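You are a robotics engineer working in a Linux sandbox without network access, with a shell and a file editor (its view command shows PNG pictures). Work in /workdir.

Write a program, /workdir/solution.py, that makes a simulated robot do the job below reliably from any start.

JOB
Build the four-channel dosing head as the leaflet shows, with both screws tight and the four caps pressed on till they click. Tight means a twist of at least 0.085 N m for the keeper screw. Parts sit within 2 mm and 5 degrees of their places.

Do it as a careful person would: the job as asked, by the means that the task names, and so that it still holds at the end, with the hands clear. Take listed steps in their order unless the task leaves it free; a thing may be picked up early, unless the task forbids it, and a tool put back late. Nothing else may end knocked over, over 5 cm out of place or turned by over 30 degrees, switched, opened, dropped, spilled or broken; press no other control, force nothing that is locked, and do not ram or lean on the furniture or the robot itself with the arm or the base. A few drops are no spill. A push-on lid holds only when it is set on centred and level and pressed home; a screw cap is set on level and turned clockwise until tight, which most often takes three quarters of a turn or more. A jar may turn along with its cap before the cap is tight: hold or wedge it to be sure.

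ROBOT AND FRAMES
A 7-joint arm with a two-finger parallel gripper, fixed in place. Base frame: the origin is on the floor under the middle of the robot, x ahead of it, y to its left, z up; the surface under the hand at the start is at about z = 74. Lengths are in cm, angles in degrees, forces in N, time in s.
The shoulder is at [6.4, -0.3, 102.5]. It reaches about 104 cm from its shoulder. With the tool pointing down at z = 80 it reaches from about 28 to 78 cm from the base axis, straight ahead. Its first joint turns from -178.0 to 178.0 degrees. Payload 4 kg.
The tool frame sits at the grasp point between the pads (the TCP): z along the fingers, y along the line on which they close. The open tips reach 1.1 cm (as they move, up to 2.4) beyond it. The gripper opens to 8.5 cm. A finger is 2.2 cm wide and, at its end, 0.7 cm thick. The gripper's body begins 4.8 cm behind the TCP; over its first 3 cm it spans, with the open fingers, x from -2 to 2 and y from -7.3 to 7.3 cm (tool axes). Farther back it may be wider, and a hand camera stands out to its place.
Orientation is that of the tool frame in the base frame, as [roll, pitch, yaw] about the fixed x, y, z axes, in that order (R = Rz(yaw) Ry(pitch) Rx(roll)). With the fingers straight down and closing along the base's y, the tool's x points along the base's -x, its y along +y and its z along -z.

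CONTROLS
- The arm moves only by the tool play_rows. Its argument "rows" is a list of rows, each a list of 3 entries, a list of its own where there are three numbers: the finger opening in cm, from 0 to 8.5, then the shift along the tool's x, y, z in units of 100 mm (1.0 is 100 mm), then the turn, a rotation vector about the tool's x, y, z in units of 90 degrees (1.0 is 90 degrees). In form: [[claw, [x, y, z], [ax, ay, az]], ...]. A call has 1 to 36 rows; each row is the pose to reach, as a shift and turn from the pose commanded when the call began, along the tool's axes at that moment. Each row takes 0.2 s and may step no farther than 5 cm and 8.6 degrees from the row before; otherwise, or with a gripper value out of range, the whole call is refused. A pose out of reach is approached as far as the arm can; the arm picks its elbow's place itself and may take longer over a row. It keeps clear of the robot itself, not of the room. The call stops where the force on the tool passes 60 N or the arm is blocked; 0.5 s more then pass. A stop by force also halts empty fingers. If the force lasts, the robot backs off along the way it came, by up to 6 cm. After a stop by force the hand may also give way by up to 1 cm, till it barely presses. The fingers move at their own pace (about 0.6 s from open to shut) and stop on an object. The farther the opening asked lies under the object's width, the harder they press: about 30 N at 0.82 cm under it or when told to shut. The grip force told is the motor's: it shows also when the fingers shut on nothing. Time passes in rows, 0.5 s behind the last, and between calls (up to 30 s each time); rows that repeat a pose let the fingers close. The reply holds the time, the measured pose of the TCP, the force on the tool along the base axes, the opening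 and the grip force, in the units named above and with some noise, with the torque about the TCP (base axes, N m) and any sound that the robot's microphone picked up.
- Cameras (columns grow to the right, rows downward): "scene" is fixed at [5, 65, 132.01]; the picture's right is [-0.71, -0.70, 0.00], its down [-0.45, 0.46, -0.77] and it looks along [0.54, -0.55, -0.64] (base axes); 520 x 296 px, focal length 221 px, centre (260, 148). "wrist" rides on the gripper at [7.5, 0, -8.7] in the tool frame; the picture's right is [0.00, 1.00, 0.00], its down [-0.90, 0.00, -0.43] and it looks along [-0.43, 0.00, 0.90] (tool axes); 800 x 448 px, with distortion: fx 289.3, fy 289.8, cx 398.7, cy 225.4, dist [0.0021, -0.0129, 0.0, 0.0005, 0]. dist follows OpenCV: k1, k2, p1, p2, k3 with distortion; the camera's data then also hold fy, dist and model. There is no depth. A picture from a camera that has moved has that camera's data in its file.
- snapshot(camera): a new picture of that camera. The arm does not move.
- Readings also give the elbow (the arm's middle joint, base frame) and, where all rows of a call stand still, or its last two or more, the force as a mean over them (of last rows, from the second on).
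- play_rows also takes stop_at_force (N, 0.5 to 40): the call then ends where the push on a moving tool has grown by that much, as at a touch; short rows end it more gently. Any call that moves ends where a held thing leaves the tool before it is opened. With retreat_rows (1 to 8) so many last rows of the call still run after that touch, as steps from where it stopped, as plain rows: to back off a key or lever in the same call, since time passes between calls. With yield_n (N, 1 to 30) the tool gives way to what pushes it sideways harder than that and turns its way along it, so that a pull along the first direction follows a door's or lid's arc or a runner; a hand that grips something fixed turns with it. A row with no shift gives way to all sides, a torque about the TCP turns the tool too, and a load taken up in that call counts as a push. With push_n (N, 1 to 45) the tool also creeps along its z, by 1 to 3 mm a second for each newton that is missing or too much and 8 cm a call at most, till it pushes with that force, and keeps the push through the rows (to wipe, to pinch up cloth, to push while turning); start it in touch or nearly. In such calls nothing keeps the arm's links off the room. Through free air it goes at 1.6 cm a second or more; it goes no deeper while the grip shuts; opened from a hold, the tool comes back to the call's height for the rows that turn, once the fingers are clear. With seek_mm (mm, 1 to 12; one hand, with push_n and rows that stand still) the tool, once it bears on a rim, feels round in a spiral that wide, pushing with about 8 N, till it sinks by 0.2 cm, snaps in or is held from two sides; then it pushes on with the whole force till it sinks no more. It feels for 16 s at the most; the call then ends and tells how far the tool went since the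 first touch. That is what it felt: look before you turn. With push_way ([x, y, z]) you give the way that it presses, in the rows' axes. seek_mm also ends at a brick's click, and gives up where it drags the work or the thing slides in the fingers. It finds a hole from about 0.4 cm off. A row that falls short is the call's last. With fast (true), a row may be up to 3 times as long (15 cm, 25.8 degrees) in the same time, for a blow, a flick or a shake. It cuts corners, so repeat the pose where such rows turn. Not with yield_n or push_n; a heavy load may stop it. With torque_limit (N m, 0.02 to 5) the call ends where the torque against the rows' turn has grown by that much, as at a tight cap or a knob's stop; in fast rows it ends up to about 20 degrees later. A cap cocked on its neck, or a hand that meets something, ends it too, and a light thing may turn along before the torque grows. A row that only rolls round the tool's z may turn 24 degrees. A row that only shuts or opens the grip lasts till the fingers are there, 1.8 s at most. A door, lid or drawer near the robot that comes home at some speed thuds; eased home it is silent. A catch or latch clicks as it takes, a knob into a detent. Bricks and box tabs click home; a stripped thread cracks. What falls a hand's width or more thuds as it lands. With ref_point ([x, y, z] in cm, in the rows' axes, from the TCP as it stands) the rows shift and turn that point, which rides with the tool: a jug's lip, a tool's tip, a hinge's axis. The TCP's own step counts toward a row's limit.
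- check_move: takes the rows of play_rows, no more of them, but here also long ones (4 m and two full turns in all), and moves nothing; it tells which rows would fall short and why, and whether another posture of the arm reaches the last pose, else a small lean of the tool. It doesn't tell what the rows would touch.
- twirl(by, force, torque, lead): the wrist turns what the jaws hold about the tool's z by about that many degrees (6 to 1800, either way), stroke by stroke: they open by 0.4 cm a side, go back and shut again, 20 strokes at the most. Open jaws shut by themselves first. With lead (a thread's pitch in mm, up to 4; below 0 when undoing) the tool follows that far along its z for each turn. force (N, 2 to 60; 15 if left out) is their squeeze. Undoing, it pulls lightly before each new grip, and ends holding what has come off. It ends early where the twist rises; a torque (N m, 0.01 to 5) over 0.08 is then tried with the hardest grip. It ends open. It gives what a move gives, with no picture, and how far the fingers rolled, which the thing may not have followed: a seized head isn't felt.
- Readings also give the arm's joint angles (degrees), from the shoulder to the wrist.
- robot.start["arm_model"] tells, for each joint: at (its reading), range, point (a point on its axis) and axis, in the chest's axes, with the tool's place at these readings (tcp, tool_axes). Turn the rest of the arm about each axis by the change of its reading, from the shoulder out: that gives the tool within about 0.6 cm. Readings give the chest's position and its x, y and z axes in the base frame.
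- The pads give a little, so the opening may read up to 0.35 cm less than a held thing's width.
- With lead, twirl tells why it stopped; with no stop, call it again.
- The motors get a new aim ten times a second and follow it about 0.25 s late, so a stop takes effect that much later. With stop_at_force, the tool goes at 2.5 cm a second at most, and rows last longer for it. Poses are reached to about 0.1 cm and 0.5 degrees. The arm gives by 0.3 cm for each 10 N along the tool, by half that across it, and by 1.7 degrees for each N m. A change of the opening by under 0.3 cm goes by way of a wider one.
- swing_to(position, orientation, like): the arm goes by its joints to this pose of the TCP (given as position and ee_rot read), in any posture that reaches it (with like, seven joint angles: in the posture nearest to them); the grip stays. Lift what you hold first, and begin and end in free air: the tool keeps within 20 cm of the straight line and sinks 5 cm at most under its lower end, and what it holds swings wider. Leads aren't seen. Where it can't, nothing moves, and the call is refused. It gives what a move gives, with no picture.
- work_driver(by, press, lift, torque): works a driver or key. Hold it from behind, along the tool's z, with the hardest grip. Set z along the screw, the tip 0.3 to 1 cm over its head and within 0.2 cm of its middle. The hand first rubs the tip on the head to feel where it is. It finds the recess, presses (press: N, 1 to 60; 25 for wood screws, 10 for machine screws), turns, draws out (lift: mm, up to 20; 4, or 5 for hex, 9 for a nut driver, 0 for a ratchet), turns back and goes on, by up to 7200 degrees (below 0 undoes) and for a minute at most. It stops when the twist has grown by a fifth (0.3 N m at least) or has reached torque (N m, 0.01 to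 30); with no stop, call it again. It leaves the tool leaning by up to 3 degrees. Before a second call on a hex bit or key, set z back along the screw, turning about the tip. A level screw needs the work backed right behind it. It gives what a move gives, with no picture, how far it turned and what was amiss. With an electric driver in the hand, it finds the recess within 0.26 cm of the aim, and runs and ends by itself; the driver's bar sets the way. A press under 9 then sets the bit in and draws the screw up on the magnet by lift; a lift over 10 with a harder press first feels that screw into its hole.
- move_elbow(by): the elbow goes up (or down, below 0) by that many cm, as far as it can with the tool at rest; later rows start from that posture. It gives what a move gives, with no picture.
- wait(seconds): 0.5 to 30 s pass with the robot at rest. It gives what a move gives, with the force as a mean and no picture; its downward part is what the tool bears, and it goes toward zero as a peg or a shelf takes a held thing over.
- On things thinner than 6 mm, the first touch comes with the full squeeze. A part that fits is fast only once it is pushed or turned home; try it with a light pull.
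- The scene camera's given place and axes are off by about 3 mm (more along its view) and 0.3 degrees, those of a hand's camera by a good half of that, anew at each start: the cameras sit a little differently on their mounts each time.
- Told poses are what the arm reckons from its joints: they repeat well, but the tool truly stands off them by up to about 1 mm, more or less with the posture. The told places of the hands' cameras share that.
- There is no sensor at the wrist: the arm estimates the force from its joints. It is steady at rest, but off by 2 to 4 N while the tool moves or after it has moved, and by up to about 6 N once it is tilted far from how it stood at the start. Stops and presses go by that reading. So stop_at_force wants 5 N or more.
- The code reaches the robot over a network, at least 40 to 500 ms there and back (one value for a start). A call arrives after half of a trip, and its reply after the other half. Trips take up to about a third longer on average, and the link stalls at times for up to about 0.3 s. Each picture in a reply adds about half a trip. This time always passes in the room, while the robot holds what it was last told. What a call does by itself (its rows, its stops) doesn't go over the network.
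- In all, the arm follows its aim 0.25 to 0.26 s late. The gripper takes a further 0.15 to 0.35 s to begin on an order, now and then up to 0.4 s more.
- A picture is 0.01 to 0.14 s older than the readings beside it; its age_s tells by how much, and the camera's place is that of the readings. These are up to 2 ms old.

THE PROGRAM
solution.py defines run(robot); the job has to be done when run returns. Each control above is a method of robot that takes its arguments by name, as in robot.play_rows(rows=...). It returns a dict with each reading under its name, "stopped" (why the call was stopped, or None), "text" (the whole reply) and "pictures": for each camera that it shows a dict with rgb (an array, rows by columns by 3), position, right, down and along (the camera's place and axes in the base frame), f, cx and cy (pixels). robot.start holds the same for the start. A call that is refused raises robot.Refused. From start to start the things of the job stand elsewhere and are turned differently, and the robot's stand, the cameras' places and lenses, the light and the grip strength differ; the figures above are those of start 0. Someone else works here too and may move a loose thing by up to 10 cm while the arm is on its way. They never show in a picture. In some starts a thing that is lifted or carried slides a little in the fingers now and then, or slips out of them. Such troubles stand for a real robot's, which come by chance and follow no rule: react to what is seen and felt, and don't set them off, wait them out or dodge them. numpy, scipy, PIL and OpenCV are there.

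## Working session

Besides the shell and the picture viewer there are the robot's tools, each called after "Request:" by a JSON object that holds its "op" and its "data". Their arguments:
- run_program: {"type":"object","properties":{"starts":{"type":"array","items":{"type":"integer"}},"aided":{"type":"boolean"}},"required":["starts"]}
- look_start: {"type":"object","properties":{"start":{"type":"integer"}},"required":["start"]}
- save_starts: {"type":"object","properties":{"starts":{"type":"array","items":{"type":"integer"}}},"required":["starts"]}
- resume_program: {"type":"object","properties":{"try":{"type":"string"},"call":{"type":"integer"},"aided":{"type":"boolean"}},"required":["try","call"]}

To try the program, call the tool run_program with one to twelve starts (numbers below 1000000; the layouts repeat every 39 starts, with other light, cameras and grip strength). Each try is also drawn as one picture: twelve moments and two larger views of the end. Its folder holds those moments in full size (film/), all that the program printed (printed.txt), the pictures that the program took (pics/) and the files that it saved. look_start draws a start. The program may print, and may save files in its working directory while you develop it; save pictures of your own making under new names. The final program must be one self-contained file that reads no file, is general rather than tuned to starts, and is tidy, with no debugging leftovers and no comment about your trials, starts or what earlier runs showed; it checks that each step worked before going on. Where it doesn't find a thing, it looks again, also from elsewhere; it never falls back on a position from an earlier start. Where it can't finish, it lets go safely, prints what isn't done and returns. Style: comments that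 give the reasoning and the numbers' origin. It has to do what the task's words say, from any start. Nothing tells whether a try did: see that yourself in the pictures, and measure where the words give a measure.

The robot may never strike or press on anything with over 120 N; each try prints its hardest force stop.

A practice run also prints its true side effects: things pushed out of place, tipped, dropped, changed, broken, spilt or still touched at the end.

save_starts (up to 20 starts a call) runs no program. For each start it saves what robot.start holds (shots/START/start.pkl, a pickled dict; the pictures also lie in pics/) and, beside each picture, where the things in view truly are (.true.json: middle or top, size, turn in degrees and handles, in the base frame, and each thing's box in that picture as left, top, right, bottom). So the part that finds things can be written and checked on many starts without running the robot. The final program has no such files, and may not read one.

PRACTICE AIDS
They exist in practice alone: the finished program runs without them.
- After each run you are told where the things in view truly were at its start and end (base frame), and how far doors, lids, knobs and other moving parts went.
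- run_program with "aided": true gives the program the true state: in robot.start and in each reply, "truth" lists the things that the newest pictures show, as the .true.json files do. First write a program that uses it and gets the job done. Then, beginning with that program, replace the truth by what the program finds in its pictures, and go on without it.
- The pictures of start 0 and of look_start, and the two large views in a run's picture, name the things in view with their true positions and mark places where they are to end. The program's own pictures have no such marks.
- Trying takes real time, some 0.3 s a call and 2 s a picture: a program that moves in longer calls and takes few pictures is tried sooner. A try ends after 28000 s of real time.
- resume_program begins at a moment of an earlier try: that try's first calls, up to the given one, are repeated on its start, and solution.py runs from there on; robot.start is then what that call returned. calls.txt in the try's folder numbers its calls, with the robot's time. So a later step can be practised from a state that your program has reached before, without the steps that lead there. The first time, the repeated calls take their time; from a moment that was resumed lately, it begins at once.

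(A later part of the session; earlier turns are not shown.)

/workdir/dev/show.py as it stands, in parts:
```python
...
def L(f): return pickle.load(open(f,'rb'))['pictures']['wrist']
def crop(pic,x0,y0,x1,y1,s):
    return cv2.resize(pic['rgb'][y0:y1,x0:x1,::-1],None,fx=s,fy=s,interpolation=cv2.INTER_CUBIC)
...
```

```bash
cd /workdir; ls; ls src dev runs; wc -l src/* dev/*; cat src/a_geom.py src/b_view.py
```

```text
dev
pics
runs
shots
solution.py
src
start0
v
dev:
arm0.py
cal.py
e1.py
e2.py
e3.py
e4.py
e5.py
e6.py
e7.py
explib.py
fs.py
last.sh
show.py
st0.py
t1.py
t2.py

runs:
002_start1
004_start0
005_start0
006_start0
007_start0
007_start23
008_start0
009_start0
010_start0
011_start0
012_start0
013_start0

src:
a_geom.py
b_view.py
c_fit.py
   99 src/a_geom.py
   88 src/b_view.py
  171 src/c_fit.py
   65 dev/arm0.py
   19 dev/cal.py
   20 dev/e1.py
   19 dev/e2.py
   26 dev/e3.py
   28 dev/e4.py
   22 dev/e5.py
   16 dev/e6.py
   18 dev/e7.py
   47 dev/explib.py
   17 dev/fs.py
    1 dev/last.sh
   23 dev/show.py
    6 dev/st0.py
   25 dev/t1.py
   18 dev/t2.py
  728 total
import itertools

import cv2
import numpy as np
from scipy import ndimage
from scipy.optimize import least_squares
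from scipy.spatial.transform import Rotation

# ---------------------------------------------------------------- geometry
UP = np.array([0.0, 0.0, 1.0])
FLIP = np.diag([1.0, -1.0, -1.0])   # tool pointing down, its x along the base's x


def vec(*v):
    return np.array(v, float)


def norm(v):
    return float(np.linalg.norm(v))


def unit(v):
    return np.asarray(v, float) / norm(v)


def wrap(angle):
    return (angle + 180.0) % 360.0 - 180.0


def turn(rotvec):
    """Rotation matrix of a rotation vector in degrees."""
    return Rotation.from_rotvec(rotvec, degrees=True).as_matrix()


def rotvec(R):
    return Rotation.from_matrix(R).as_rotvec(degrees=True)


def spin(yaw):
    return turn([0.0, 0.0, yaw])


def heading(v):
    return float(np.degrees(np.arctan2(v[1], v[0])))


def flat(yaw):
    """Level unit vector with this heading."""
    return vec(np.cos(np.radians(yaw)), np.sin(np.radians(yaw)), 0.0)


def at_height(p, z):
    return vec(p[0], p[1], z)


def shortest_turn(a, b):
    """The smallest rotation that takes direction a to direction b."""
    axis = np.cross(a, b)
    if norm(axis) < 1e-9:
        return np.eye(3)
    return turn(unit(axis) * np.degrees(np.arctan2(norm(axis), np.dot(a, b))))


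def tool_down(yaw, pitch=0.0):
    """Fingers down and closing level, the camera's side toward yaw, the tips leaning that way by pitch."""
    return spin(yaw) @ FLIP @ turn([0.0, pitch, 0.0])


def yaw_and_lean(R):
    """Split a tool orientation into a lean (level rotation vector) applied after a plain tool_down(yaw)."""
    lean = shortest_turn(-UP, R[:, 2])
    return heading((lean.T @ R)[:, 0]), rotvec(lean)


class Frame:
    """A rigid pose: place p, axes R."""

    def __init__(self, p, R=None):
        self.p = np.array(p, float)
        self.R = np.eye(3) if R is None else np.array(R, float)

    def __matmul__(self, other):
        return Frame(self.p + self.R @ other.p, self.R @ other.R)

    def inverse(self):
        return Frame(-self.R.T @ self.p, self.R.T)

    def world(self, local):
        return np.asarray(local, float) @ self.R.T + self.p

    def local(self, world):
        return (np.asarray(world, float) - self.p) @ self.R

    def shifted(self, by):
        return Frame(self.p + by, self.R)

    @property
    def yaw(self):
        return heading(self.R[:, 0])


# ---------------------------------------------------------------- pictures
class View:
    """One picture with its camera; fix is the correction of the told camera pose."""

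    def __init__(self, picture, fix=None):
        self.rgb = np.asarray(picture["rgb"], np.float32)
        axes = np.array([picture["right"], picture["down"], picture["along"]], float).T
        self.told = Frame(picture["position"], Rotation.from_matrix(axes).as_matrix())
        self.cam = self.told @ fix if fix else self.told
        self.focal = vec(picture["f"], picture.get("fy", picture["f"]))
        self.centre = vec(picture["cx"], picture["cy"])
        self.dist = np.array(picture.get("dist", np.zeros(5)), float)
        self.free = np.ones(self.rgb.shape[:2], np.uint8)   # 0 where the hand hides the room

    def pixel(self, points, cam=None):
        q = (cam or self.cam).local(points)
        depth = np.maximum(q[..., 2], 1e-3)
        # Far outside the picture the distortion polynomial folds back; clipping keeps such points outside.
        x, y = np.clip(q[..., 0] / depth, -1.7, 1.7), np.clip(q[..., 1] / depth, -1.1, 1.1)
        k1, k2, p1, p2, k3 = self.dist
        r2 = x * x + y * y
        gain = 1 + r2 * (k1 + r2 * (k2 + r2 * k3))
        bent = np.stack([x * gain + 2 * p1 * x * y + p2 * (r2 + 2 * x * x),
                         y * gain + p1 * (r2 + 2 * y * y) + 2 * p2 * x * y], -1)
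        return bent * self.focal + self.centre

    def ray(self, uv):
        K = np.array([[self.focal[0], 0, self.centre[0]], [0, self.focal[1], self.centre[1]], [0, 0, 1]])
        uv = np.asarray(uv, float)
        xy = cv2.undistortPoints(uv.reshape(-1, 1, 2), K, self.dist).reshape(-1, 2)
        return (np.c_[xy, np.ones(len(xy))] @ self.cam.R.T).reshape(uv.shape[:-1] + (3,))

    def on_level(self, uv, z):
        d = self.ray(uv)
        return self.cam.p + d * ((z - self.cam.p[2]) / d[..., 2:])

    @staticmethod
    def _lookup(image, uv, mode):
        grid = (uv if uv.ndim == 3 else uv.reshape(1, -1, 2)).astype(np.float32)
        out = cv2.remap(image, grid, None, mode, borderMode=cv2.BORDER_CONSTANT, borderValue=0)
        return out.reshape(uv.shape[:-1] + image.shape[2:])

    def colour_at(self, uv):
        return self._lookup(self.rgb, uv, cv2.INTER_CUBIC)

    def free_at(self, uv):
        return self._lookup(self.free, uv, cv2.INTER_NEAREST) > 0

    def colour(self, points):
        return self.colour_at(self.pixel(points))

    def sees(self, points):
        return self.free_at(self.pixel(points))

    def scale(self, point):
        """Pixels per cm at a point."""
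        return self.focal[0] / self.cam.local(point)[2]


class Map:
    """A picture redrawn on a plane (a Frame's x-y plane), so that sizes can be given in cm."""

    def __init__(self, view, plane, half_x, half_y, res):
        self.plane, self.res, self.half = plane, res, vec(half_x, half_y)
        cols, rows = np.meshgrid(np.arange(int(2 * half_x * res) + 1), np.arange(int(2 * half_y * res) + 1))
        self.points = self.world(np.stack([cols, rows], -1))
        self.rgb = np.clip(view.colour(self.points), 0, 255)
        self.seen = view.sees(self.points)
        self.grey = self.rgb.mean(2)

    def world(self, col_row):
        xy = np.asarray(col_row, float) / self.res - self.half
        return self.plane.world(np.concatenate([xy, np.zeros(xy.shape[:-1] + (1,))], -1))

    def ring_mean(self, image, inner, outer):
        n = int(np.ceil(outer * self.res))
        r = np.hypot(*np.mgrid[-n:n + 1, -n:n + 1]) / self.res
        kernel = ((r >= inner) & (r <= outer)).astype(np.float32)
        return cv2.filter2D(image.astype(np.float32), -1, kernel / kernel.sum())

    def peaks(self, score, least, apart, most=60):
        """Local maxima of a score image, best first, as (score, world point)."""
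        top = ndimage.maximum_filter(score, size=int(2 * apart * self.res) | 1)
        rows, cols = np.nonzero((score >= top) & (score > least))
        order = np.argsort(-score[rows, cols])[:most]
        return [(float(score[rows[i], cols[i]]), self.points[rows[i], cols[i]]) for i in order]
```

```bash
cd /workdir; cat src/c_fit.py; cat dev/arm0.py dev/cal.py dev/st0.py
```

```text
# ---------------------------------------------------------------- fitting outlines to pictures
class Outline:
    """Points on a part's edges, in its own frame: rows of place, outward way and the edge's own way."""

    def __init__(self, rows):
        self.rows = np.array(rows, float).reshape(-1, 3, 3)
        self.points, self.normals, self.tangents = self.rows.transpose(1, 0, 2)

    def __add__(self, other):
        return Outline(np.r_[self.rows, other.rows])

    def only(self, keep):
        return Outline(self.rows[keep])


def rim(radius, z=0.0, x=0.0, hole=False, n=24):
    ways = [flat(a) for a in np.arange(n) * 360.0 / n]
    return Outline([[w * radius + [x, 0, z], -w if hole else w, np.cross(UP, w)] for w in ways])


def holes(xs, radius, z=0.0, n=24):
    return Outline([rim(radius, z, x, True, n).rows for x in xs])


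def rectangle(length, width, z=0.0, corner=0.45, step=0.3):
    rows = []
    for side in (-1, 1):
        for x in np.linspace(-length / 2 + corner, length / 2 - corner, int(length / step)):
            rows.append([[x, side * width / 2, z], [0, side, 0], [1, 0, 0]])
        for y in np.linspace(-width / 2 + corner, width / 2 - corner, int(2 * width / step)):
            rows.append([[side * length / 2, y, z], [side, 0, 0], [0, 1, 0]])
    return Outline(rows)


def drum(radius, low, high, x=0.0):
    """Corner points of an upright cylinder."""
    return np.r_[rim(radius, low, x, n=36).points, rim(radius, high, x, n=36).points]


def block(length, width, low, high, corner=0.0, edge=0.0):
    """Corner points of a box; its upright edges are rounded by corner, the level ones by edge."""
    points = []
    for bend in np.radians([0, 30, 60, 90] if edge else [0]):
        inset, drop = edge * (1 - np.cos(bend)), edge * (1 - np.sin(bend))
        for angle in np.arange(7.5, 360, 15.0):
            way = flat(angle)
            p = np.sign(way) * [length / 2 - corner, width / 2 - corner, 0] + way * (corner - inset)
            points += [p + UP * (low + drop), p + UP * (high - drop)]
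    return np.array(points)


def silhouette(view, frame, solids, hidden_by=(), spacing=2.0):
    """The outer outline that convex solids (corner points in a frame) show, a point every few pixels."""
    eye = frame.local(view.cam.p)
    shown = [view.pixel(frame.world(s)).astype(np.float32) for s in list(solids) + list(hidden_by)]
    hulls = [cv2.convexHull(uv, returnPoints=False)[:, 0] for uv in shown]
    rows = []
    for i, solid in enumerate(solids):
        ring = np.r_[hulls[i], hulls[i][0]]
        run = np.r_[0, np.cumsum(np.linalg.norm(np.diff(shown[i][ring], axis=0), axis=1))]
        marks = np.arange(spacing / 2, run[-1], max(spacing, run[-1] / 160))
        k = np.searchsorted(run, marks) - 1
        first, tangents = solid[ring[k]], solid[ring[k + 1]] - solid[ring[k]]
        points = first + tangents * ((marks - run[k]) / (run[k + 1] - run[k]))[:, None]
        tangents /= np.linalg.norm(tangents, axis=1, keepdims=True)
        normals = np.cross(tangents, points - eye)
        normals /= np.linalg.norm(normals, axis=1, keepdims=True)
        normals *= np.sign((normals * (points - solid.mean(0))).sum(1))[:, None]
        others = [shown[j][hull] for j, hull in enumerate(hulls) if j != i]
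        rows += [row for row, uv in zip(zip(points, normals, tangents), view.pixel(frame.world(points)))
                 if all(cv2.pointPolygonTest(other, tuple(uv), True) < -1 for other in others)]
    return Outline(rows)


def trace(view, frame, outline, tint, reach):
    """Find each outline point's edge within reach (cm): where tint(colour) falls fastest going outward.

    Returns which points have one, the edges' pixels, and the picture's outward normals there."""
    points = frame.world(outline.points)
    uv = view.pixel(points)
    along = view.pixel(points + 0.01 * outline.tangents @ frame.R.T) - uv
    across = along[:, ::-1] * [1, -1] / np.maximum(np.linalg.norm(along, axis=1, keepdims=True), 1e-9)
    across *= np.sign(((view.pixel(points + 0.01 * outline.normals @ frame.R.T) - uv) * across).sum(1))[:, None]
    step = 0.35   # pixels
    n = int(reach * view.scale(points.mean(0)) / step) + 5
    line = uv[:, None] + across[:, None] * (np.arange(-n, n + 1) * step)[:, None]
    fall = -ndimage.gaussian_filter1d(tint(view.colour_at(line)), 1.5, axis=1, order=1, mode="nearest")
    best = fall[:, 4:-4].argmax(1) + 4
    before, peak, after = (fall[np.arange(len(best)), best + k] for k in (-1, 0, 1))
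    shift = np.clip((before - after) / np.minimum(2 * (before - 2 * peak + after), -1e-6), -1, 1)
    # A fall of one grey level a step is a contrast of about seven levels, well over the pictures' grain.
    found = view.free_at(line).all(1) & (peak > 1.0) & (peak >= before) & (peak >= after)
    edge = uv + across * ((best - n + shift) * step)[:, None]
    return found, edge[found], across[found]


def moved(frame, x):
    """A frame shifted by x[:3] (cm) and turned by x[3:6] (degrees), in its own axes."""
    return frame @ Frame(x[:3], turn(x[3:6]))


def fit(views, frame, shape, slack, reaches=(0.4, 0.2, 0.1)):
    """Move a frame till a part's edges lie on those in the pictures.

    shape(view, frame) lists (outline, tint) pairs. slack is how far each of the frame's six freedoms is
    expected to be off (0 holds it). Returns the frame and the share of visible edge points that agree."""
    slack = np.r_[slack, 0.3]   # last: blur shifts all edges toward their dark side by a part of a pixel
    free = np.nonzero(slack)[0]
    x = np.zeros(7)
    for reach in reaches:
        now = moved(frame, x)
        sets, visible = [], 0
        for view in views:
            for outline, tint in shape(view, now):
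                if len(outline.rows):
                    found, uv, across = trace(view, now, outline, tint, reach)
                    sets.append((view, outline.points[found], uv, across))
                    visible += view.sees(now.world(outline.points)).sum()
        if sum(len(s[1]) for s in sets) < 8:
            return frame, 0.0

        def misses(y):
            x[free] = y * slack[free]
            pose = moved(frame, x)
            return np.concatenate([((v.pixel(pose.world(p)) - uv) * n).sum(1) + x[6] for v, p, uv, n in sets])

        y = x[free] / slack[free]
        for soft in (reach * views[0].scale(frame.p) / 3, 0.4):
            y = robust_solve(misses, y, max(soft, 0.4))
        agree = (np.abs(misses(y)) < 0.7).sum() / max(visible, 1)
    return moved(frame, x), float(agree)


def robust_solve(misses, y, soft, rounds=5):
    """Gauss-Newton on pixel misses with Cauchy weights; y is in units of its expected size."""
    for _ in range(rounds):
        r = misses(y)
        J = np.array([misses(y + 1e-3 * e) - r for e in np.eye(len(y))]).T / 1e-3
        w = 1 / (1 + (r / soft) ** 2)
        y = y - np.linalg.solve(J.T @ (J * w[:, None]) + np.eye(len(y)), J.T @ (w * r) + y)
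    return y


def blue_level(c):
    return c[..., 2]


def light(c):
    return c.mean(-1)


def dark(c):
    return -c.mean(-1)


def blueness(c):
    return c[..., 2] - c[..., 0]


def yellowness(c):
    return (c[..., 0] + c[..., 1]) / 2 - c[..., 2]


def redness(c):
    return c[..., 0] - 1.6 * c[..., 1]


def greenness(c):
    return c[..., 1] - c[..., 0]
import pickle
class Hand:
    def __init__(s,robot):
        s.robot=robot; s.reply=robot.start; s.claw=8.5
        s.shoulder=np.array(robot.start['arm_model']['point'][0])*[1,1,0]+robot.start['chest position']
    @property
    def pose(s): return Frame(s.reply['position'],Rotation.from_euler('xyz',s.reply['ee_rot'],degrees=True).as_matrix())
    def bearing(s,p): return heading(p-s.shoulder)
    def do(s,name,**kw):
        s.reply=getattr(s.robot,name)(**kw)
        pass
        for l in s.reply['text'].split('\n'):
            if not l.startswith(('time','position','ee_rot','ft_force','torque:','finger_gap','grip_force','joint','elbow','chest','truth','mean force')): print('   >',l[:400].replace("the commanded pose now lies on the row's line, as far along as the tool got",'').replace('the force on the tool changed by as much as was asked','FORCE'))
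        return s.reply
    def rows(s,poses,**kw):
        h=s.pose
        rows=[[s.claw,(h.local(q.p)/10).tolist(),(rotvec(h.R.T@q.R)/90).tolist()] for q in poses]
        return s.do('play_rows',rows=rows,**kw)
    def line(s,goal,step=2.0,hold=1,**kw):
        h=s.pose; w=rotvec(h.R.T@goal.R)
        n=int(max(1,np.ceil(norm(goal.p-h.p)/step),np.ceil(norm(w)/8)))
        return s.rows([Frame(h.p+(goal.p-h.p)*k/n,h.R@turn(w*k/n)) for k in range(1,n+1)]+[goal]*hold,**kw)
    def arc(s,goal):
        def co(q):
            yaw,lean=yaw_and_lean(q.R); b=s.bearing(q.p)
            return np.r_[norm((q.p-s.shoulder)[:2]),b,q.p[2],wrap(yaw-b),spin(-b)@lean]
        def po(c):
            return Frame(at_height(s.shoulder+c[0]*flat(c[1]),c[2]),turn(spin(c[1])@c[4:])@tool_down(c[1]+c[3]))
        while True:
            a,b=co(s.pose),co(goal); d=b-a
            n=int(np.ceil(max(norm([d[0],np.radians(d[1])*max(a[0],b[0]),d[2]])/4,(abs(d[1]+d[3])+norm(d[4:])+abs(d[1])*.5)/8,1)))
            m=min(n,20)
            s.rows([po(a+d*k/n) for k in range(1,m+1)]+([goal] if m==n else []))
            if m==n or s.reply['stopped']: return
    def travel(s,goal,z=98):
        h=s.pose
        if h.p[2]<z-1: s.line(Frame(at_height(h.p,z),h.R),4,0)
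        s.arc(Frame(at_height(goal.p,max(z,goal.p[2])),goal.R))
        if goal.p[2]<z: s.line(goal,3)
    def grip(s,claw,n=3):
        s.claw=claw; return s.rows([s.pose]*n)
    def st(s,tag=''):
        r=s.reply; print(tag,'t',r['time'],r['position'],r['ee_rot'],'F',r['ft_force'],'T',r['torque'],'gap',r['finger_gap'],r['grip_force'])
    def snap(s,name=None,cam='wrist'):
        r=s.robot.snapshot(camera=cam); r['hand']={k:v for k,v in s.reply.items() if k not in ('pictures','truth')}
        if name: pickle.dump(r,open(name+'.pkl','wb'))
        return r
CAM=vec(7.5,0,-8.7)
def cam_pose(eye,yaw,pitch=0):
    R=tool_down(yaw,pitch); return Frame(eye-R@CAM,R)
def settle(h,goal,tip=vec(0,0,0),n=3,tol=0.02):
    for i in range(n):
        e=goal.world(tip)-h.pose.world(tip)
        if norm(e)<tol: break
        h.line(goal,1,1)
    print('   settle',i,(goal.world(tip)-h.pose.world(tip)).round(3),rotvec(goal.R@h.pose.R.T).round(2))
def wv(h,name,fix): return View(h.snap(name)['pictures']['wrist'],fix)
def land(h,goal,tip=vec(0,0,0),n=4,tol=0.03):
    h.line(goal.shifted(UP*1),2,0); h.line(goal,.35,1); E=[]
    for i in range(n+1):
        e=goal.world(tip)-h.pose.world(tip); E.append(e.round(2).tolist())
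        if norm(e[:2])<tol or i==n: break
        q=h.pose.shifted(e)
        h.rows([q.shifted(UP*z) for z in (.7,.7,.45,.2,0,0)])
    print('   land',E,rotvec(goal.R@h.pose.R.T).round(2))
CH=vec(-4.5,-1.5,1.5,4.5)
def calibrate(views,stand,verbose=False,withholes=True):
    M=rectangle(20,3.6); H=holes(CH,0.7)
    slack=vec(.2,.2,.2,.2,.2,.2, 1,1,1,.1,.1,2, .3,.3,.1)
    y=np.zeros(len(slack))
    def un(y):
        x=y*slack; return moved(Frame([0,0,0]),x[:6]),moved(stand,x[6:12]),x
    for reach in (0.45,0.2,0.12):
        fix,G,x=un(y)
        for v in views: v.cam=v.told@fix
        obs=[(v,O,g,trace(v,G,O,blue_level,reach)) for v in views for g,O in enumerate((M,H)[:1+withholes])]
        def res(y):
            fix,G,x=un(y)
            return np.concatenate([((v.pixel(G.world(O.points[ok]+g*x[14]*UP),v.told@fix)-uv)*n).sum(1)+x[12+g] for v,O,g,(ok,uv,n) in obs])
        for soft in (reach*5,.4): y=robust_solve(res,y,max(soft,.4))
    fix,G,x=un(y)
    for v in views: v.cam=v.told@fix
    if verbose: print('cal',x[:6].round(3),G.p.round(3),round(G.yaw,2),x[9:11].round(2),x[12:].round(2),np.median(abs(res(y))).round(3))
    return fix,G
FIX=Frame([-0.0247,0.131,0.0],turn([0.0147,-0.0576,-0.0439])); S=Frame([44.976,30.800,83.23],spin(-45.04))
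def tr(r,*names): print([(t['name'][:12],t['centre'],t['foot_top_z'],t['yaw'],t['tilt']) for t in r['truth'] if any(n in t['name'] for n in names)])
def begin(robot,claw):
    robot.start.setdefault('arm_model',{'point':[[6,0,0]]})
    if 'position' not in robot.start: robot.start.update(robot.wait(seconds=.5))
    h=Hand(robot); h.claw=claw; return h
```

```bash
cd /workdir; cat dev/fs.py dev/e2.py dev/e7.py dev/explib.py dev/show.py dev/t2.py dev/last.sh; cat dev/e6.py
```

```text
def find_stand(view,z=83):
    view.free[:2]=view.free[-2:]=0; view.free[:,:2]=view.free[:,-2:]=0
    m=Map(view,Frame(view.on_level(vec(400,170),z)),45,45,7)
    inner,outer=m.ring_mean(m.grey,0,0.5),m.ring_mean(m.grey,0.9,1.35)
    spread=np.sqrt(np.maximum(m.ring_mean(m.grey**2,0.9,1.35)-outer**2,0))
    score=(outer-inner-spread)/(outer+10)*(m.ring_mean(m.seen,0,1.4)>.99)
    pk=m.peaks(score,0.12,1.0)
    best=None
    for (_,a),(_,b) in itertools.combinations(pk,2):
        if abs(norm(a-b)-9)>0.35: continue
        mid=[min(norm(p-(a+(b-a)*f)) for _,p in pk) for f in (1/3,2/3)]
        if max(mid)>0.3: continue
        F=Frame((a+b)/2,spin(heading(b-a)))
        top=view.colour(F.world([[x,y,0] for x in np.linspace(-8,8,17) for y in (-1.25,1.25)]))
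        g=np.percentile(top.min(1),20)
        if g>60 and (best is None or g>best[0]): best=(g,F,norm(a-b))
    return best
def run(robot):
    h=Hand(robot); T={}
    def note(r):
        for t in r['truth']: T[(t['name'],tuple(t['centre']))]=t
        return r
    note(robot.start); found=[]
    for k,b in enumerate((-10,40)):
        h.travel(cam_pose(at_height(h.shoulder+60*flat(b),116),b,5),106); r=note(h.snap('sweep%d'%k))
        f=find_stand(View(r['pictures']['wrist']))
        if f: found.append(f)
    c=max(found,key=lambda f:f[0])[1].p
    b=h.bearing(c); rad=norm((c-h.shoulder)[:2])
    k=0
    for r,pitch,offs in ((58,29,(30,0,-30)),(38,10,(-38,0,38))):
        for o in offs:
            h.travel(cam_pose(at_height(h.shoulder+r*flat(b+o),108),b+o,pitch),95); note(h.snap('survey%d'%k)); k+=1
    for k,dy in enumerate((-135,-45,45,135)):
        h.travel(Frame(at_height(c,95),tool_down(b+dy)),95); note(h.snap('cal%d'%k))
    pickle.dump(list(T.values()),open('truth.pkl','wb'))
def run(robot):
    h=begin(robot,4)
    p=vec(61.45,11.3,85.1); R=tool_down(42)
    h.travel(Frame(p+UP*7-R[:,0]*5,R),95); v=wv(h,'drv_look',FIX)
    HD=block(6,1.8,-2.2,0,.3,.3)
    f,q=fit([v],Frame(p,spin(42)),lambda v,f:[(silhouette(v,f,[HD]),greenness)],[.5,.5,0,0,0,3]); print(f.p,f.yaw,q)
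    G=Frame(at_height(f.p,85.3),tool_down(f.yaw)); h.line(G.shifted(UP*3.5)); land(h,G,vec(0,0,1.5)); h.st('pre')
    h.grip(0); h.st('grip')
    h.line(G.shifted(UP*5),1); h.st('up'); tr(h.snap('drv_held'),'driver')
    tip=vec(0,0,85.3-74.35)
    for k,sx in enumerate((6.9,-6.9)):
        R=tool_down(S.yaw+90)
        goal=Frame(at_height(S.world([sx,0,0]),85.25+.5)-R@tip,R)
        h.travel(goal.shifted(UP*2),103); land(h,goal,tip,1); h.st('over'); tr(h.snap('drv_over%d'%k),'keeper screw','driver')
        for j in range(3):
            r=h.do('work_driver',by=7200 if k else 720,press=10,lift=5,torque=0.15); h.st('worked'); print([x for x in r.keys() if x not in ('stopped','text','time','position','ee_rot','ft_force','torque','finger_gap','grip_force')] if j+k==0 else '',r['stopped'],r['joint angles'])
            tr(h.snap('drv_done%d_%d'%(k,j)),'keeper screw','driver','stand')
            if not k or r['stopped']: break
import numpy as np, cv2, json, pickle
from scipy.spatial.transform import Rotation as Rot
CAM_P=np.array([7.5,0,-8.7])
CAM_R=np.array([[0,1,0],[-0.9027,0,-0.4304],[-0.4304,0,0.9027]]).T  # columns right, down, along
def pose(r): return np.array(r['position'],float), Rot.from_euler('xyz',r['ee_rot'],degrees=True).as_matrix()
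def down(yaw):
    "tool down; tool x points along world yaw"
    c,s=np.cos(np.radians(yaw)),np.sin(np.radians(yaw))
    x=np.array([c,s,0]); z=np.array([0,0,-1.]); return np.array([x,np.cross(z,x),z]).T
class Arm:
    def __init__(s,robot):
        s.r=robot; s.last=robot.start; s.claw=8.5; s.n=0
    def go(s,p,R=None,claw=None,step=3.0,rstep=8.0,**kw):
        if claw is not None: s.claw=claw
        for _ in range(6):
            p0,R0=pose(s.last)
            if R is None: R=R0
            d=R0.T@(np.array(p)-p0); w=Rot.from_matrix(R0.T@R).as_rotvec(degrees=True)
            n=int(max(1,np.ceil(np.linalg.norm(d)/step),np.ceil(np.linalg.norm(w)/rstep)))
            rows=[[s.claw,list(d*k/n/10),list(w*k/n/90)] for k in range(1,min(n,34)+1)]
            rows.append(rows[-1])
            s.last=s.r.play_rows(rows=rows,**kw)
            if n<=34 or s.last['stopped']: break
        if s.last['stopped']: print('STOP',s.last['stopped'])
        return s.last
    def cam_to(s,eye,target,up):
        a=np.array(target,float)-eye; a/=np.linalg.norm(a)
        r=np.cross(a,up); r/=np.linalg.norm(r); d=np.cross(a,r)
        R=np.array([r,d,a]).T@CAM_R.T
        R=Rot.from_matrix(R).as_matrix()
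        return s.go(np.array(eye)-R@CAM_P,R)
    def snap(s,name=None,cam='wrist'):
        r=s.r.snapshot(camera=cam); pic=r['pictures'][cam]
        if name:
            pickle.dump(r,open(name+'.pkl','wb'))
        return pic
def ray(pic,uv):
    K=np.array([[pic['f'],0,pic['cx']],[0,pic.get('fy',pic['f']),pic['cy']],[0,0,1]])
    n=cv2.undistortPoints(np.array(uv,float).reshape(-1,1,2),K,np.array(pic.get('dist',np.zeros(5)),float)).reshape(-1,2)
    return n[:,:1]*pic['right']+n[:,1:]*pic['down']+pic['along']
def onz(pic,uv,z):
    d=ray(pic,uv); return pic['position']+d*((z-pic['position'][2])/d[:,2:])
def proj(pic,P):
    P=np.asarray(P,float); q=(P-pic['position'])@np.array([pic['right'],pic['down'],pic['along']]).T
    x,y=q[...,0]/q[...,2],q[...,1]/q[...,2]
    k1,k2,p1,p2,k3=pic.get('dist',np.zeros(5)); r2=x*x+y*y; g=1+r2*(k1+r2*(k2+r2*k3))
    return np.stack([pic['f']*(x*g+2*p1*x*y+p2*(r2+2*x*x))+pic['cx'],pic.get('fy',pic['f'])*(y*g+p1*(r2+2*y*y)+2*p2*x*y)+pic['cy']],-1)
import sys; sys.path.insert(0,'/workdir/dev')
from explib import *
def L(f): return pickle.load(open(f,'rb'))['pictures']['wrist']
def crop(pic,x0,y0,x1,y1,s):
    return cv2.resize(pic['rgb'][y0:y1,x0:x1,::-1],None,fx=s,fy=s,interpolation=cv2.INTER_CUBIC)
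def ortho(pic,c,ex,ey,w,h,res=80,grid=True):
    xs=(np.arange(int(w*res))-(w*res-1)/2)/res; ys=(np.arange(int(h*res))-(h*res-1)/2)/res
    P=np.array(c)+xs[None,:,None]*np.array(ex)-ys[:,None,None]*np.array(ey)
    uv=proj(pic,P).astype(np.float32)
    im=cv2.remap(np.ascontiguousarray(pic['rgb'][:,:,::-1]),uv[...,0],uv[...,1],cv2.INTER_CUBIC)
    if grid:
        for x in np.arange(-int(w/2),int(w/2)+1):
            u=int(round(x*res+(w*res-1)/2)); im[::4,min(u,im.shape[1]-1)]=(0,255,0) if x else (255,0,255)
        for y in np.arange(-int(h/2),int(h/2)+1):
            u=int(round(y*res+(h*res-1)/2)); im[min(u,im.shape[0]-1),::4]=(0,255,0) if y else (255,0,255)
    return im
def ax(yaw):
    c,s=np.cos(np.radians(yaw)),np.sin(np.radians(yaw)); return np.array([c,s,0]),np.array([-s,c,0])
def tri(obs):
    A=np.zeros((3,3)); b=np.zeros(3)
    for pic,uv in obs:
        d=ray(pic,uv)[0]; d/=np.linalg.norm(d); M=np.eye(3)-np.outer(d,d); A+=M; b+=M@pic['position']
    return np.linalg.solve(A,b)
import sys,pickle,json,glob,time
for f in ('a_geom','b_view','c_fit'): exec(open(f'/workdir/src/{f}.py').read())
for f in ('fs','cal'): exec(open(f'/workdir/dev/{f}.py').read())
np.set_printoptions(precision=3,suppress=True,linewidth=200)
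def LV(f,fix=None): return View(pickle.load(open(f,'rb'))['pictures']['wrist'],fix)
if __name__=='__main__':
  d=sys.argv[1]
  V=[LV(d+'/cal%d.pkl'%k) for k in range(4)]
  F=find_stand(V[1])[1]
  for wh in (0,1):
    t=time.time(); fix,G=calibrate(V,F,True,wh); print(time.time()-t)
  V2=V+[LV(d+'/sweep1.pkl')]
  for wh in (0,1): fix,G=calibrate(V2,F,True,wh)
  for v in V2+[LV('runs/006_start0/stand_top.pkl',fix)]:
    f,q=fit([v],G,lambda v,f:[(rectangle(20,3.6),blue_level)],[.5,.5,0,0,0,2]); print(f.p-G.p,round(f.yaw,2),round(q,2))
  v=LV('runs/006_start0/barrels.pkl',fix)
  for p,t in (([39.6,56.7],yellowness),([42,53.8],yellowness),([44.5,50.9],blueness),([46.9,48],blueness)):
    f,q=fit([v],Frame(p+[82.15]),lambda v,f:[(silhouette(v,f,[(.725,-1.4,0),(.9,-1.6,-1.4)],[(.65,-5,-1.6)]),t)],[.5,.5,0,0,0,0]); print(f.p,q)
ls -d /workdir/runs/* | tail -1
def run(robot):
    h=begin(robot,2.5)
    for k,(p,sx,yaw) in enumerate((([50.7,42.1],6.9,135),([63.2,4.3],-6.9,-45))):
        R=tool_down(yaw); p=vec(*p,76.13); h.claw=2.5
        h.travel(Frame(p+UP*5-R[:,0]*3,R),94); v=wv(h,'screw_look%d'%k,FIX)
        f,q=fit([v],Frame(p),lambda v,f:[(rim(.49),blue_level)],[.5,.5,0,0,0,0]); print(f.p,q)
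        G=Frame(at_height(f.p,77.75),R); h.line(G.shifted(UP*2)); land(h,G,vec(0,0,2)); h.st('pre'); part=h.pose.inverse()@f
        h.grip(0); h.st('grip'); part.p[1]=0
        h.line(G.shifted(UP*5),1); tr(h.snap('screw_held%d'%k),'keeper screw')
        goal=Frame(at_height(S.world([sx,0,0]),84.13+2.1+.2),spin(S.yaw+(180 if sx>0 else 0)-yaw))@part.inverse()
        h.travel(goal.shifted(UP*2),96); land(h,goal,part.world([0,0,-2.1])); h.st('over'); tr(h.snap('screw_over%d'%k),'keeper screw')
        h.line(h.pose.shifted(-UP*.8),.2,1); h.st('mid')
        h.line(h.pose.shifted(-UP*1.2),.06,0,stop_at_force=5); h.st('in'); tr(h.snap('screw_in%d'%k),'keeper screw')
        if k==1:
            h.line(Frame(h.pose.p,h.pose.R@turn([0,0,15])),push_n=4); h.st('turned'); 
        h.grip(2.0); h.line(h.pose.shifted(UP*4)); tr(h.snap('screw_done%d'%k),'keeper screw')
```

```bash
cd /workdir; ls start0/pics pics v runs/013_start0 runs/006_start0; cat runs/013_start0/printed.txt | cut -c1-600; tail -15 runs/013_start0/calls.txt | cut -c1-200
```

```text
pics:

runs/006_start0:
bar.pkl
barrels.pkl
calls.txt
cap.pkl
driver.pkl
film
film.png
over.pkl
pics
plate.pkl
plungers.pkl
printed.txt
screw.pkl
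solution.py
stand_obl.pkl
stand_top.pkl

runs/013_start0:
calls.txt
drv_done0_0.pkl
drv_done1_0.pkl
drv_done1_1.pkl
drv_done1_2.pkl
drv_held.pkl
drv_look.pkl
drv_over0.pkl
drv_over1.pkl
film
film.png
pics
printed.txt
solution.py

start0/pics:
000_scene.json
000_scene.png
000_wrist.json
000_wrist.png

v:
a.png
b.png
c.png
d.png
[61.50369637 11.32362704 85.1       ] 41.66946549781917 0.863013698630137
   land [[0.0, 0.01, -0.03]] [-0.3  -0.27 -0.33]
pre t 310.1 [61.51, 11.31, 85.33] [-179.6, 0.0, 42.0] F [0.0, 0.0, 2.1] T [0.23, 0.08, 0.22] gap 4.04 0.1
grip t 311.8 [61.52, 11.31, 85.35] [-179.5, 0.0, 42.0] F [0.0, 0.3, 2.1] T [0.26, 0.0, 0.2] gap 1.8 30.2
up t 313.7 [61.48, 11.35, 90.25] [179.9, -0.1, 41.5] F [-0.5, -0.5, 0.7] T [-0.07, -0.23, 0.23] gap 1.8 30.1
[('green hex dr', [61.4, 11.3, 84.6], [79.2, 90.0], 42.0, 2)]
   land [[0.07, -0.02, -0.06], [-0.02, 0.06, 0.06]] [ 0.21 -0.21  0.26]
over t 323.2 [49.91, 25.9, 96.64] [-180.0, 0.3, 44.7] F [-0.5, -0.3, 0.3] T [0.0, 0.04, 0.19] gap 1.8 29.5
[('keeper screw', [49.8, 25.9, 84.2], [83.1, 85.2], 35.0, 0), ('keeper screw', [40.0, 35.7, 84.2], [83.1, 85.2], -40.0, 0), ('green hex dr', [49.8, 25.8, 91.0], [85.6, 96.4], 45.0, 1)]
   > turned: 0.0
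   > stopped: the bit has found no recess
worked t 386.6 [50.13, 25.66, 96.12] [-178.6, -0.8, 159.9] F [-0.5, -1.2, 1.2] T [0.23, -0.21, 0.19] gap 1.8 29.5
['mean force', 'joint angles', 'elbow', 'chest position', 'chest axes', 'turned', 'truth', 'pictures'] the bit has found no recess [-3.1, 52.6, -74.7, 76.6, 49.4, 87.9, 93.0]
[('keeper screw', [49.8, 25.9, 84.1], [83.1, 85.2], -110.0, 0), ('keeper screw', [40.0, 35.7, 84.2], [83.1, 85.2], -40.0, 0), ('green hex dr', [50.1, 25.6, 90.5], [85.0, 95.9], 160.0, 3), ('head stand', [44.9, 30.8, 81.8], [74.0, 89.6], -45.0, 0)]
   land [[-0.07, 0.05, -0.04], [0.03, -0.02, 0.02]] [0.14 0.28 0.26]
over t 397.7 [40.02, 35.73, 96.68] [179.7, -0.1, 44.7] F [0.2, 1.8, -1.4] T [-0.23, -0.03, 0.31] gap 1.8 29.8
[('keeper screw', [49.8, 25.9, 84.1], [83.1, 85.2], -110.0, 0), ('keeper screw', [40.0, 35.7, 84.2], [83.1, 85.2], -40.0, 0)]
   > turned: 381.0
worked t 466.4 [39.86, 35.68, 96.45] [-179.7, 0.0, -146.6] F [-2.2, -0.3, 0.1] T [-0.1, -0.39, 0.16] gap 1.8 29.6
 None [72.1, 32.4, 42.0, 84.9, -22.0, 71.2, -174.0]
[('keeper screw', [49.8, 25.9, 84.1], [83.1, 85.2], -110.0, 0), ('keeper screw', [40.0, 35.7, 84.0], [82.9, 85.0], 40.0, 0)]
   > turned: 907.0
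worked t 515.6 [39.9, 35.7, 96.16] [-179.8, -0.4, -134.8] F [1.4, -1.0, 0.0] T [0.07, 0.12, 0.16] gap 1.8 30.0
 None [56.5, 29.3, 16.0, 84.1, -8.1, 68.1, -174.2]
[('keeper screw', [49.8, 25.9, 84.1], [83.1, 85.2], -110.0, 0), ('keeper screw', [40.0, 35.7, 83.7], [82.7, 84.8], -126.0, 0)]
   > turned: 769.0
   > stopped: the twist has grown
worked t 566.8 [39.99, 35.69, 95.13] [-179.8, -0.2, -17.6] F [0.4, -0.5, 1.1] T [0.04, -0.16, 0.3] gap 1.8 29.8
 the twist has grown [25.5, 33.7, -34.4, 84.5, 20.0, 67.7, -80.6]
[('keeper screw', [49.8, 25.9, 84.1], [83.1, 85.2], -110.0, 0), ('keeper screw', [40.0, 35.7, 83.5], [82.5, 84.6], -162.0, 0), ('green hex dr', [39.9, 35.7, 89.5], [84.1, 94.9], -18.0, 1), ('head stand', [44.9, 30.8, 81.8], [74.0, 89.6], -45.0, 0)]
218 386.6 s work_driver
219 386.7 s snapshot
220 387.9 s play_rows
221 392.1 s play_rows
222 393.4 s play_rows
223 394.3 s play_rows
224 395.8 s play_rows
225 397.7 s play_rows
226 397.9 s snapshot
227 466.4 s work_driver
228 466.6 s snapshot
229 515.6 s work_driver
230 515.8 s snapshot
231 566.8 s work_driver
232 567.0 s snapshot
```

View /workdir/start0/pics/000_scene.png

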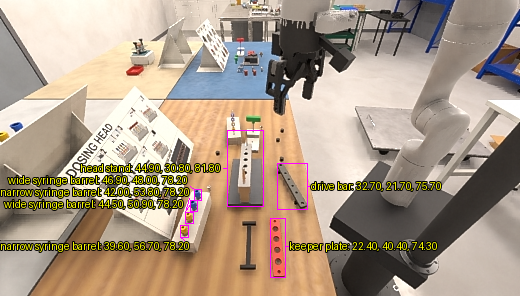

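View /workdir/start0/pics/000_wrist.png

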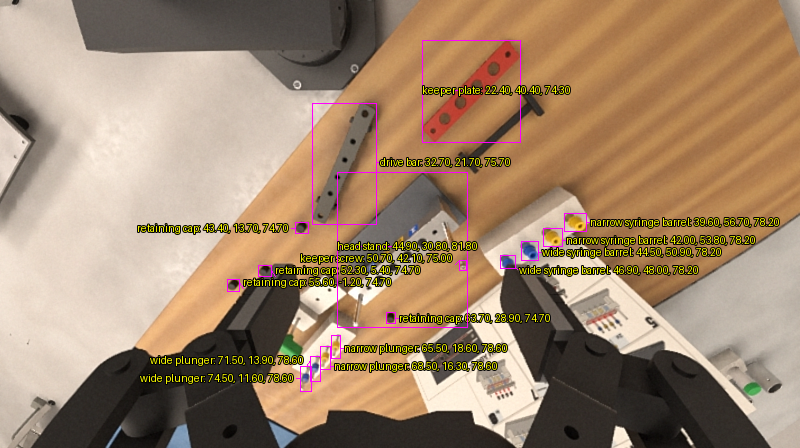

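```bash
cd /workdir; cat > /tmp/a.py <<'E'
import sys; sys.path.insert(0,'dev')
from show import *
d='runs/013_start0/'
ims=[crop(L(d+n+'.pkl'),320,110,480,290,4) for n in ('drv_over0','drv_done0_0','drv_done1_2')]
cv2.imwrite('v/a.png',np.hstack(ims))
cv2.imwrite('v/b.png',L(d+'drv_over0.pkl')['rgb'][:,:,::-1])
E
python /tmp/a.py
```

```text
(no output)
```

View /workdir/v/a.png

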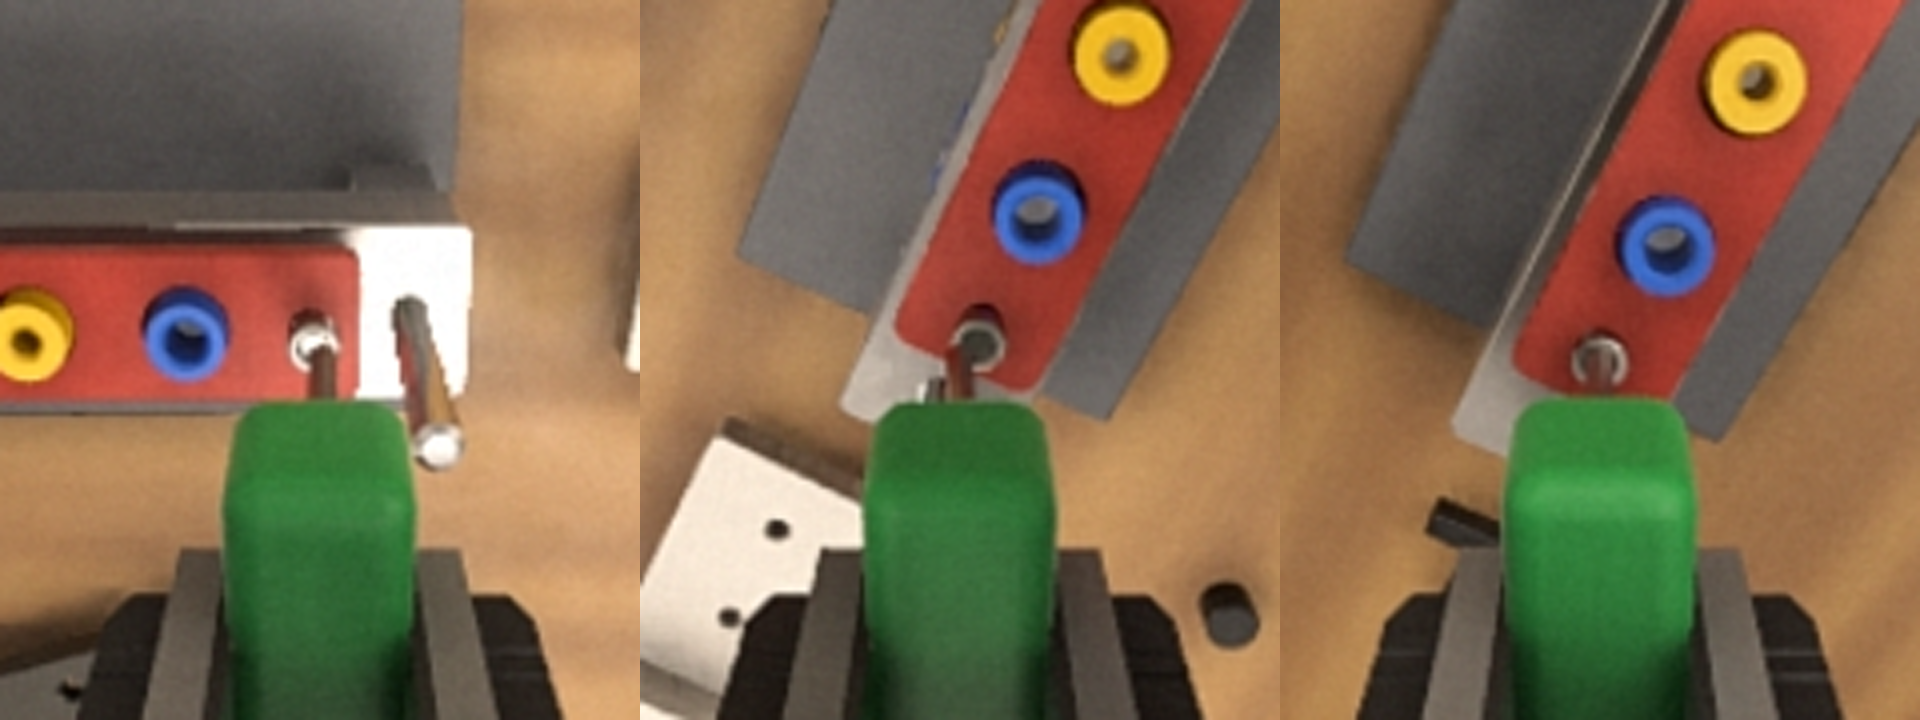

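View /workdir/v/b.png

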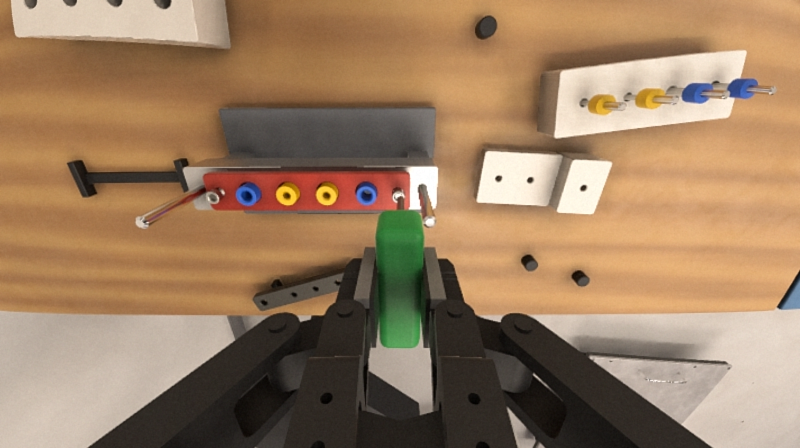

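```bash
cd /workdir; cat > /tmp/a.py <<'E'
import sys; sys.path.insert(0,'dev')
from show import *
d='runs/013_start0/'
a=crop(L(d+'drv_held.pkl'),360,150,440,230,8)
b=crop(L(d+'drv_look.pkl'),320,60,480,220,4)
c=crop(L('runs/006_start0/plungers.pkl'),240,20,560,180,4)
cv2.imwrite('v/a.png',np.vstack([np.hstack([a,b]),c]))
E
python /tmp/a.py
```

```text
(no output)
```

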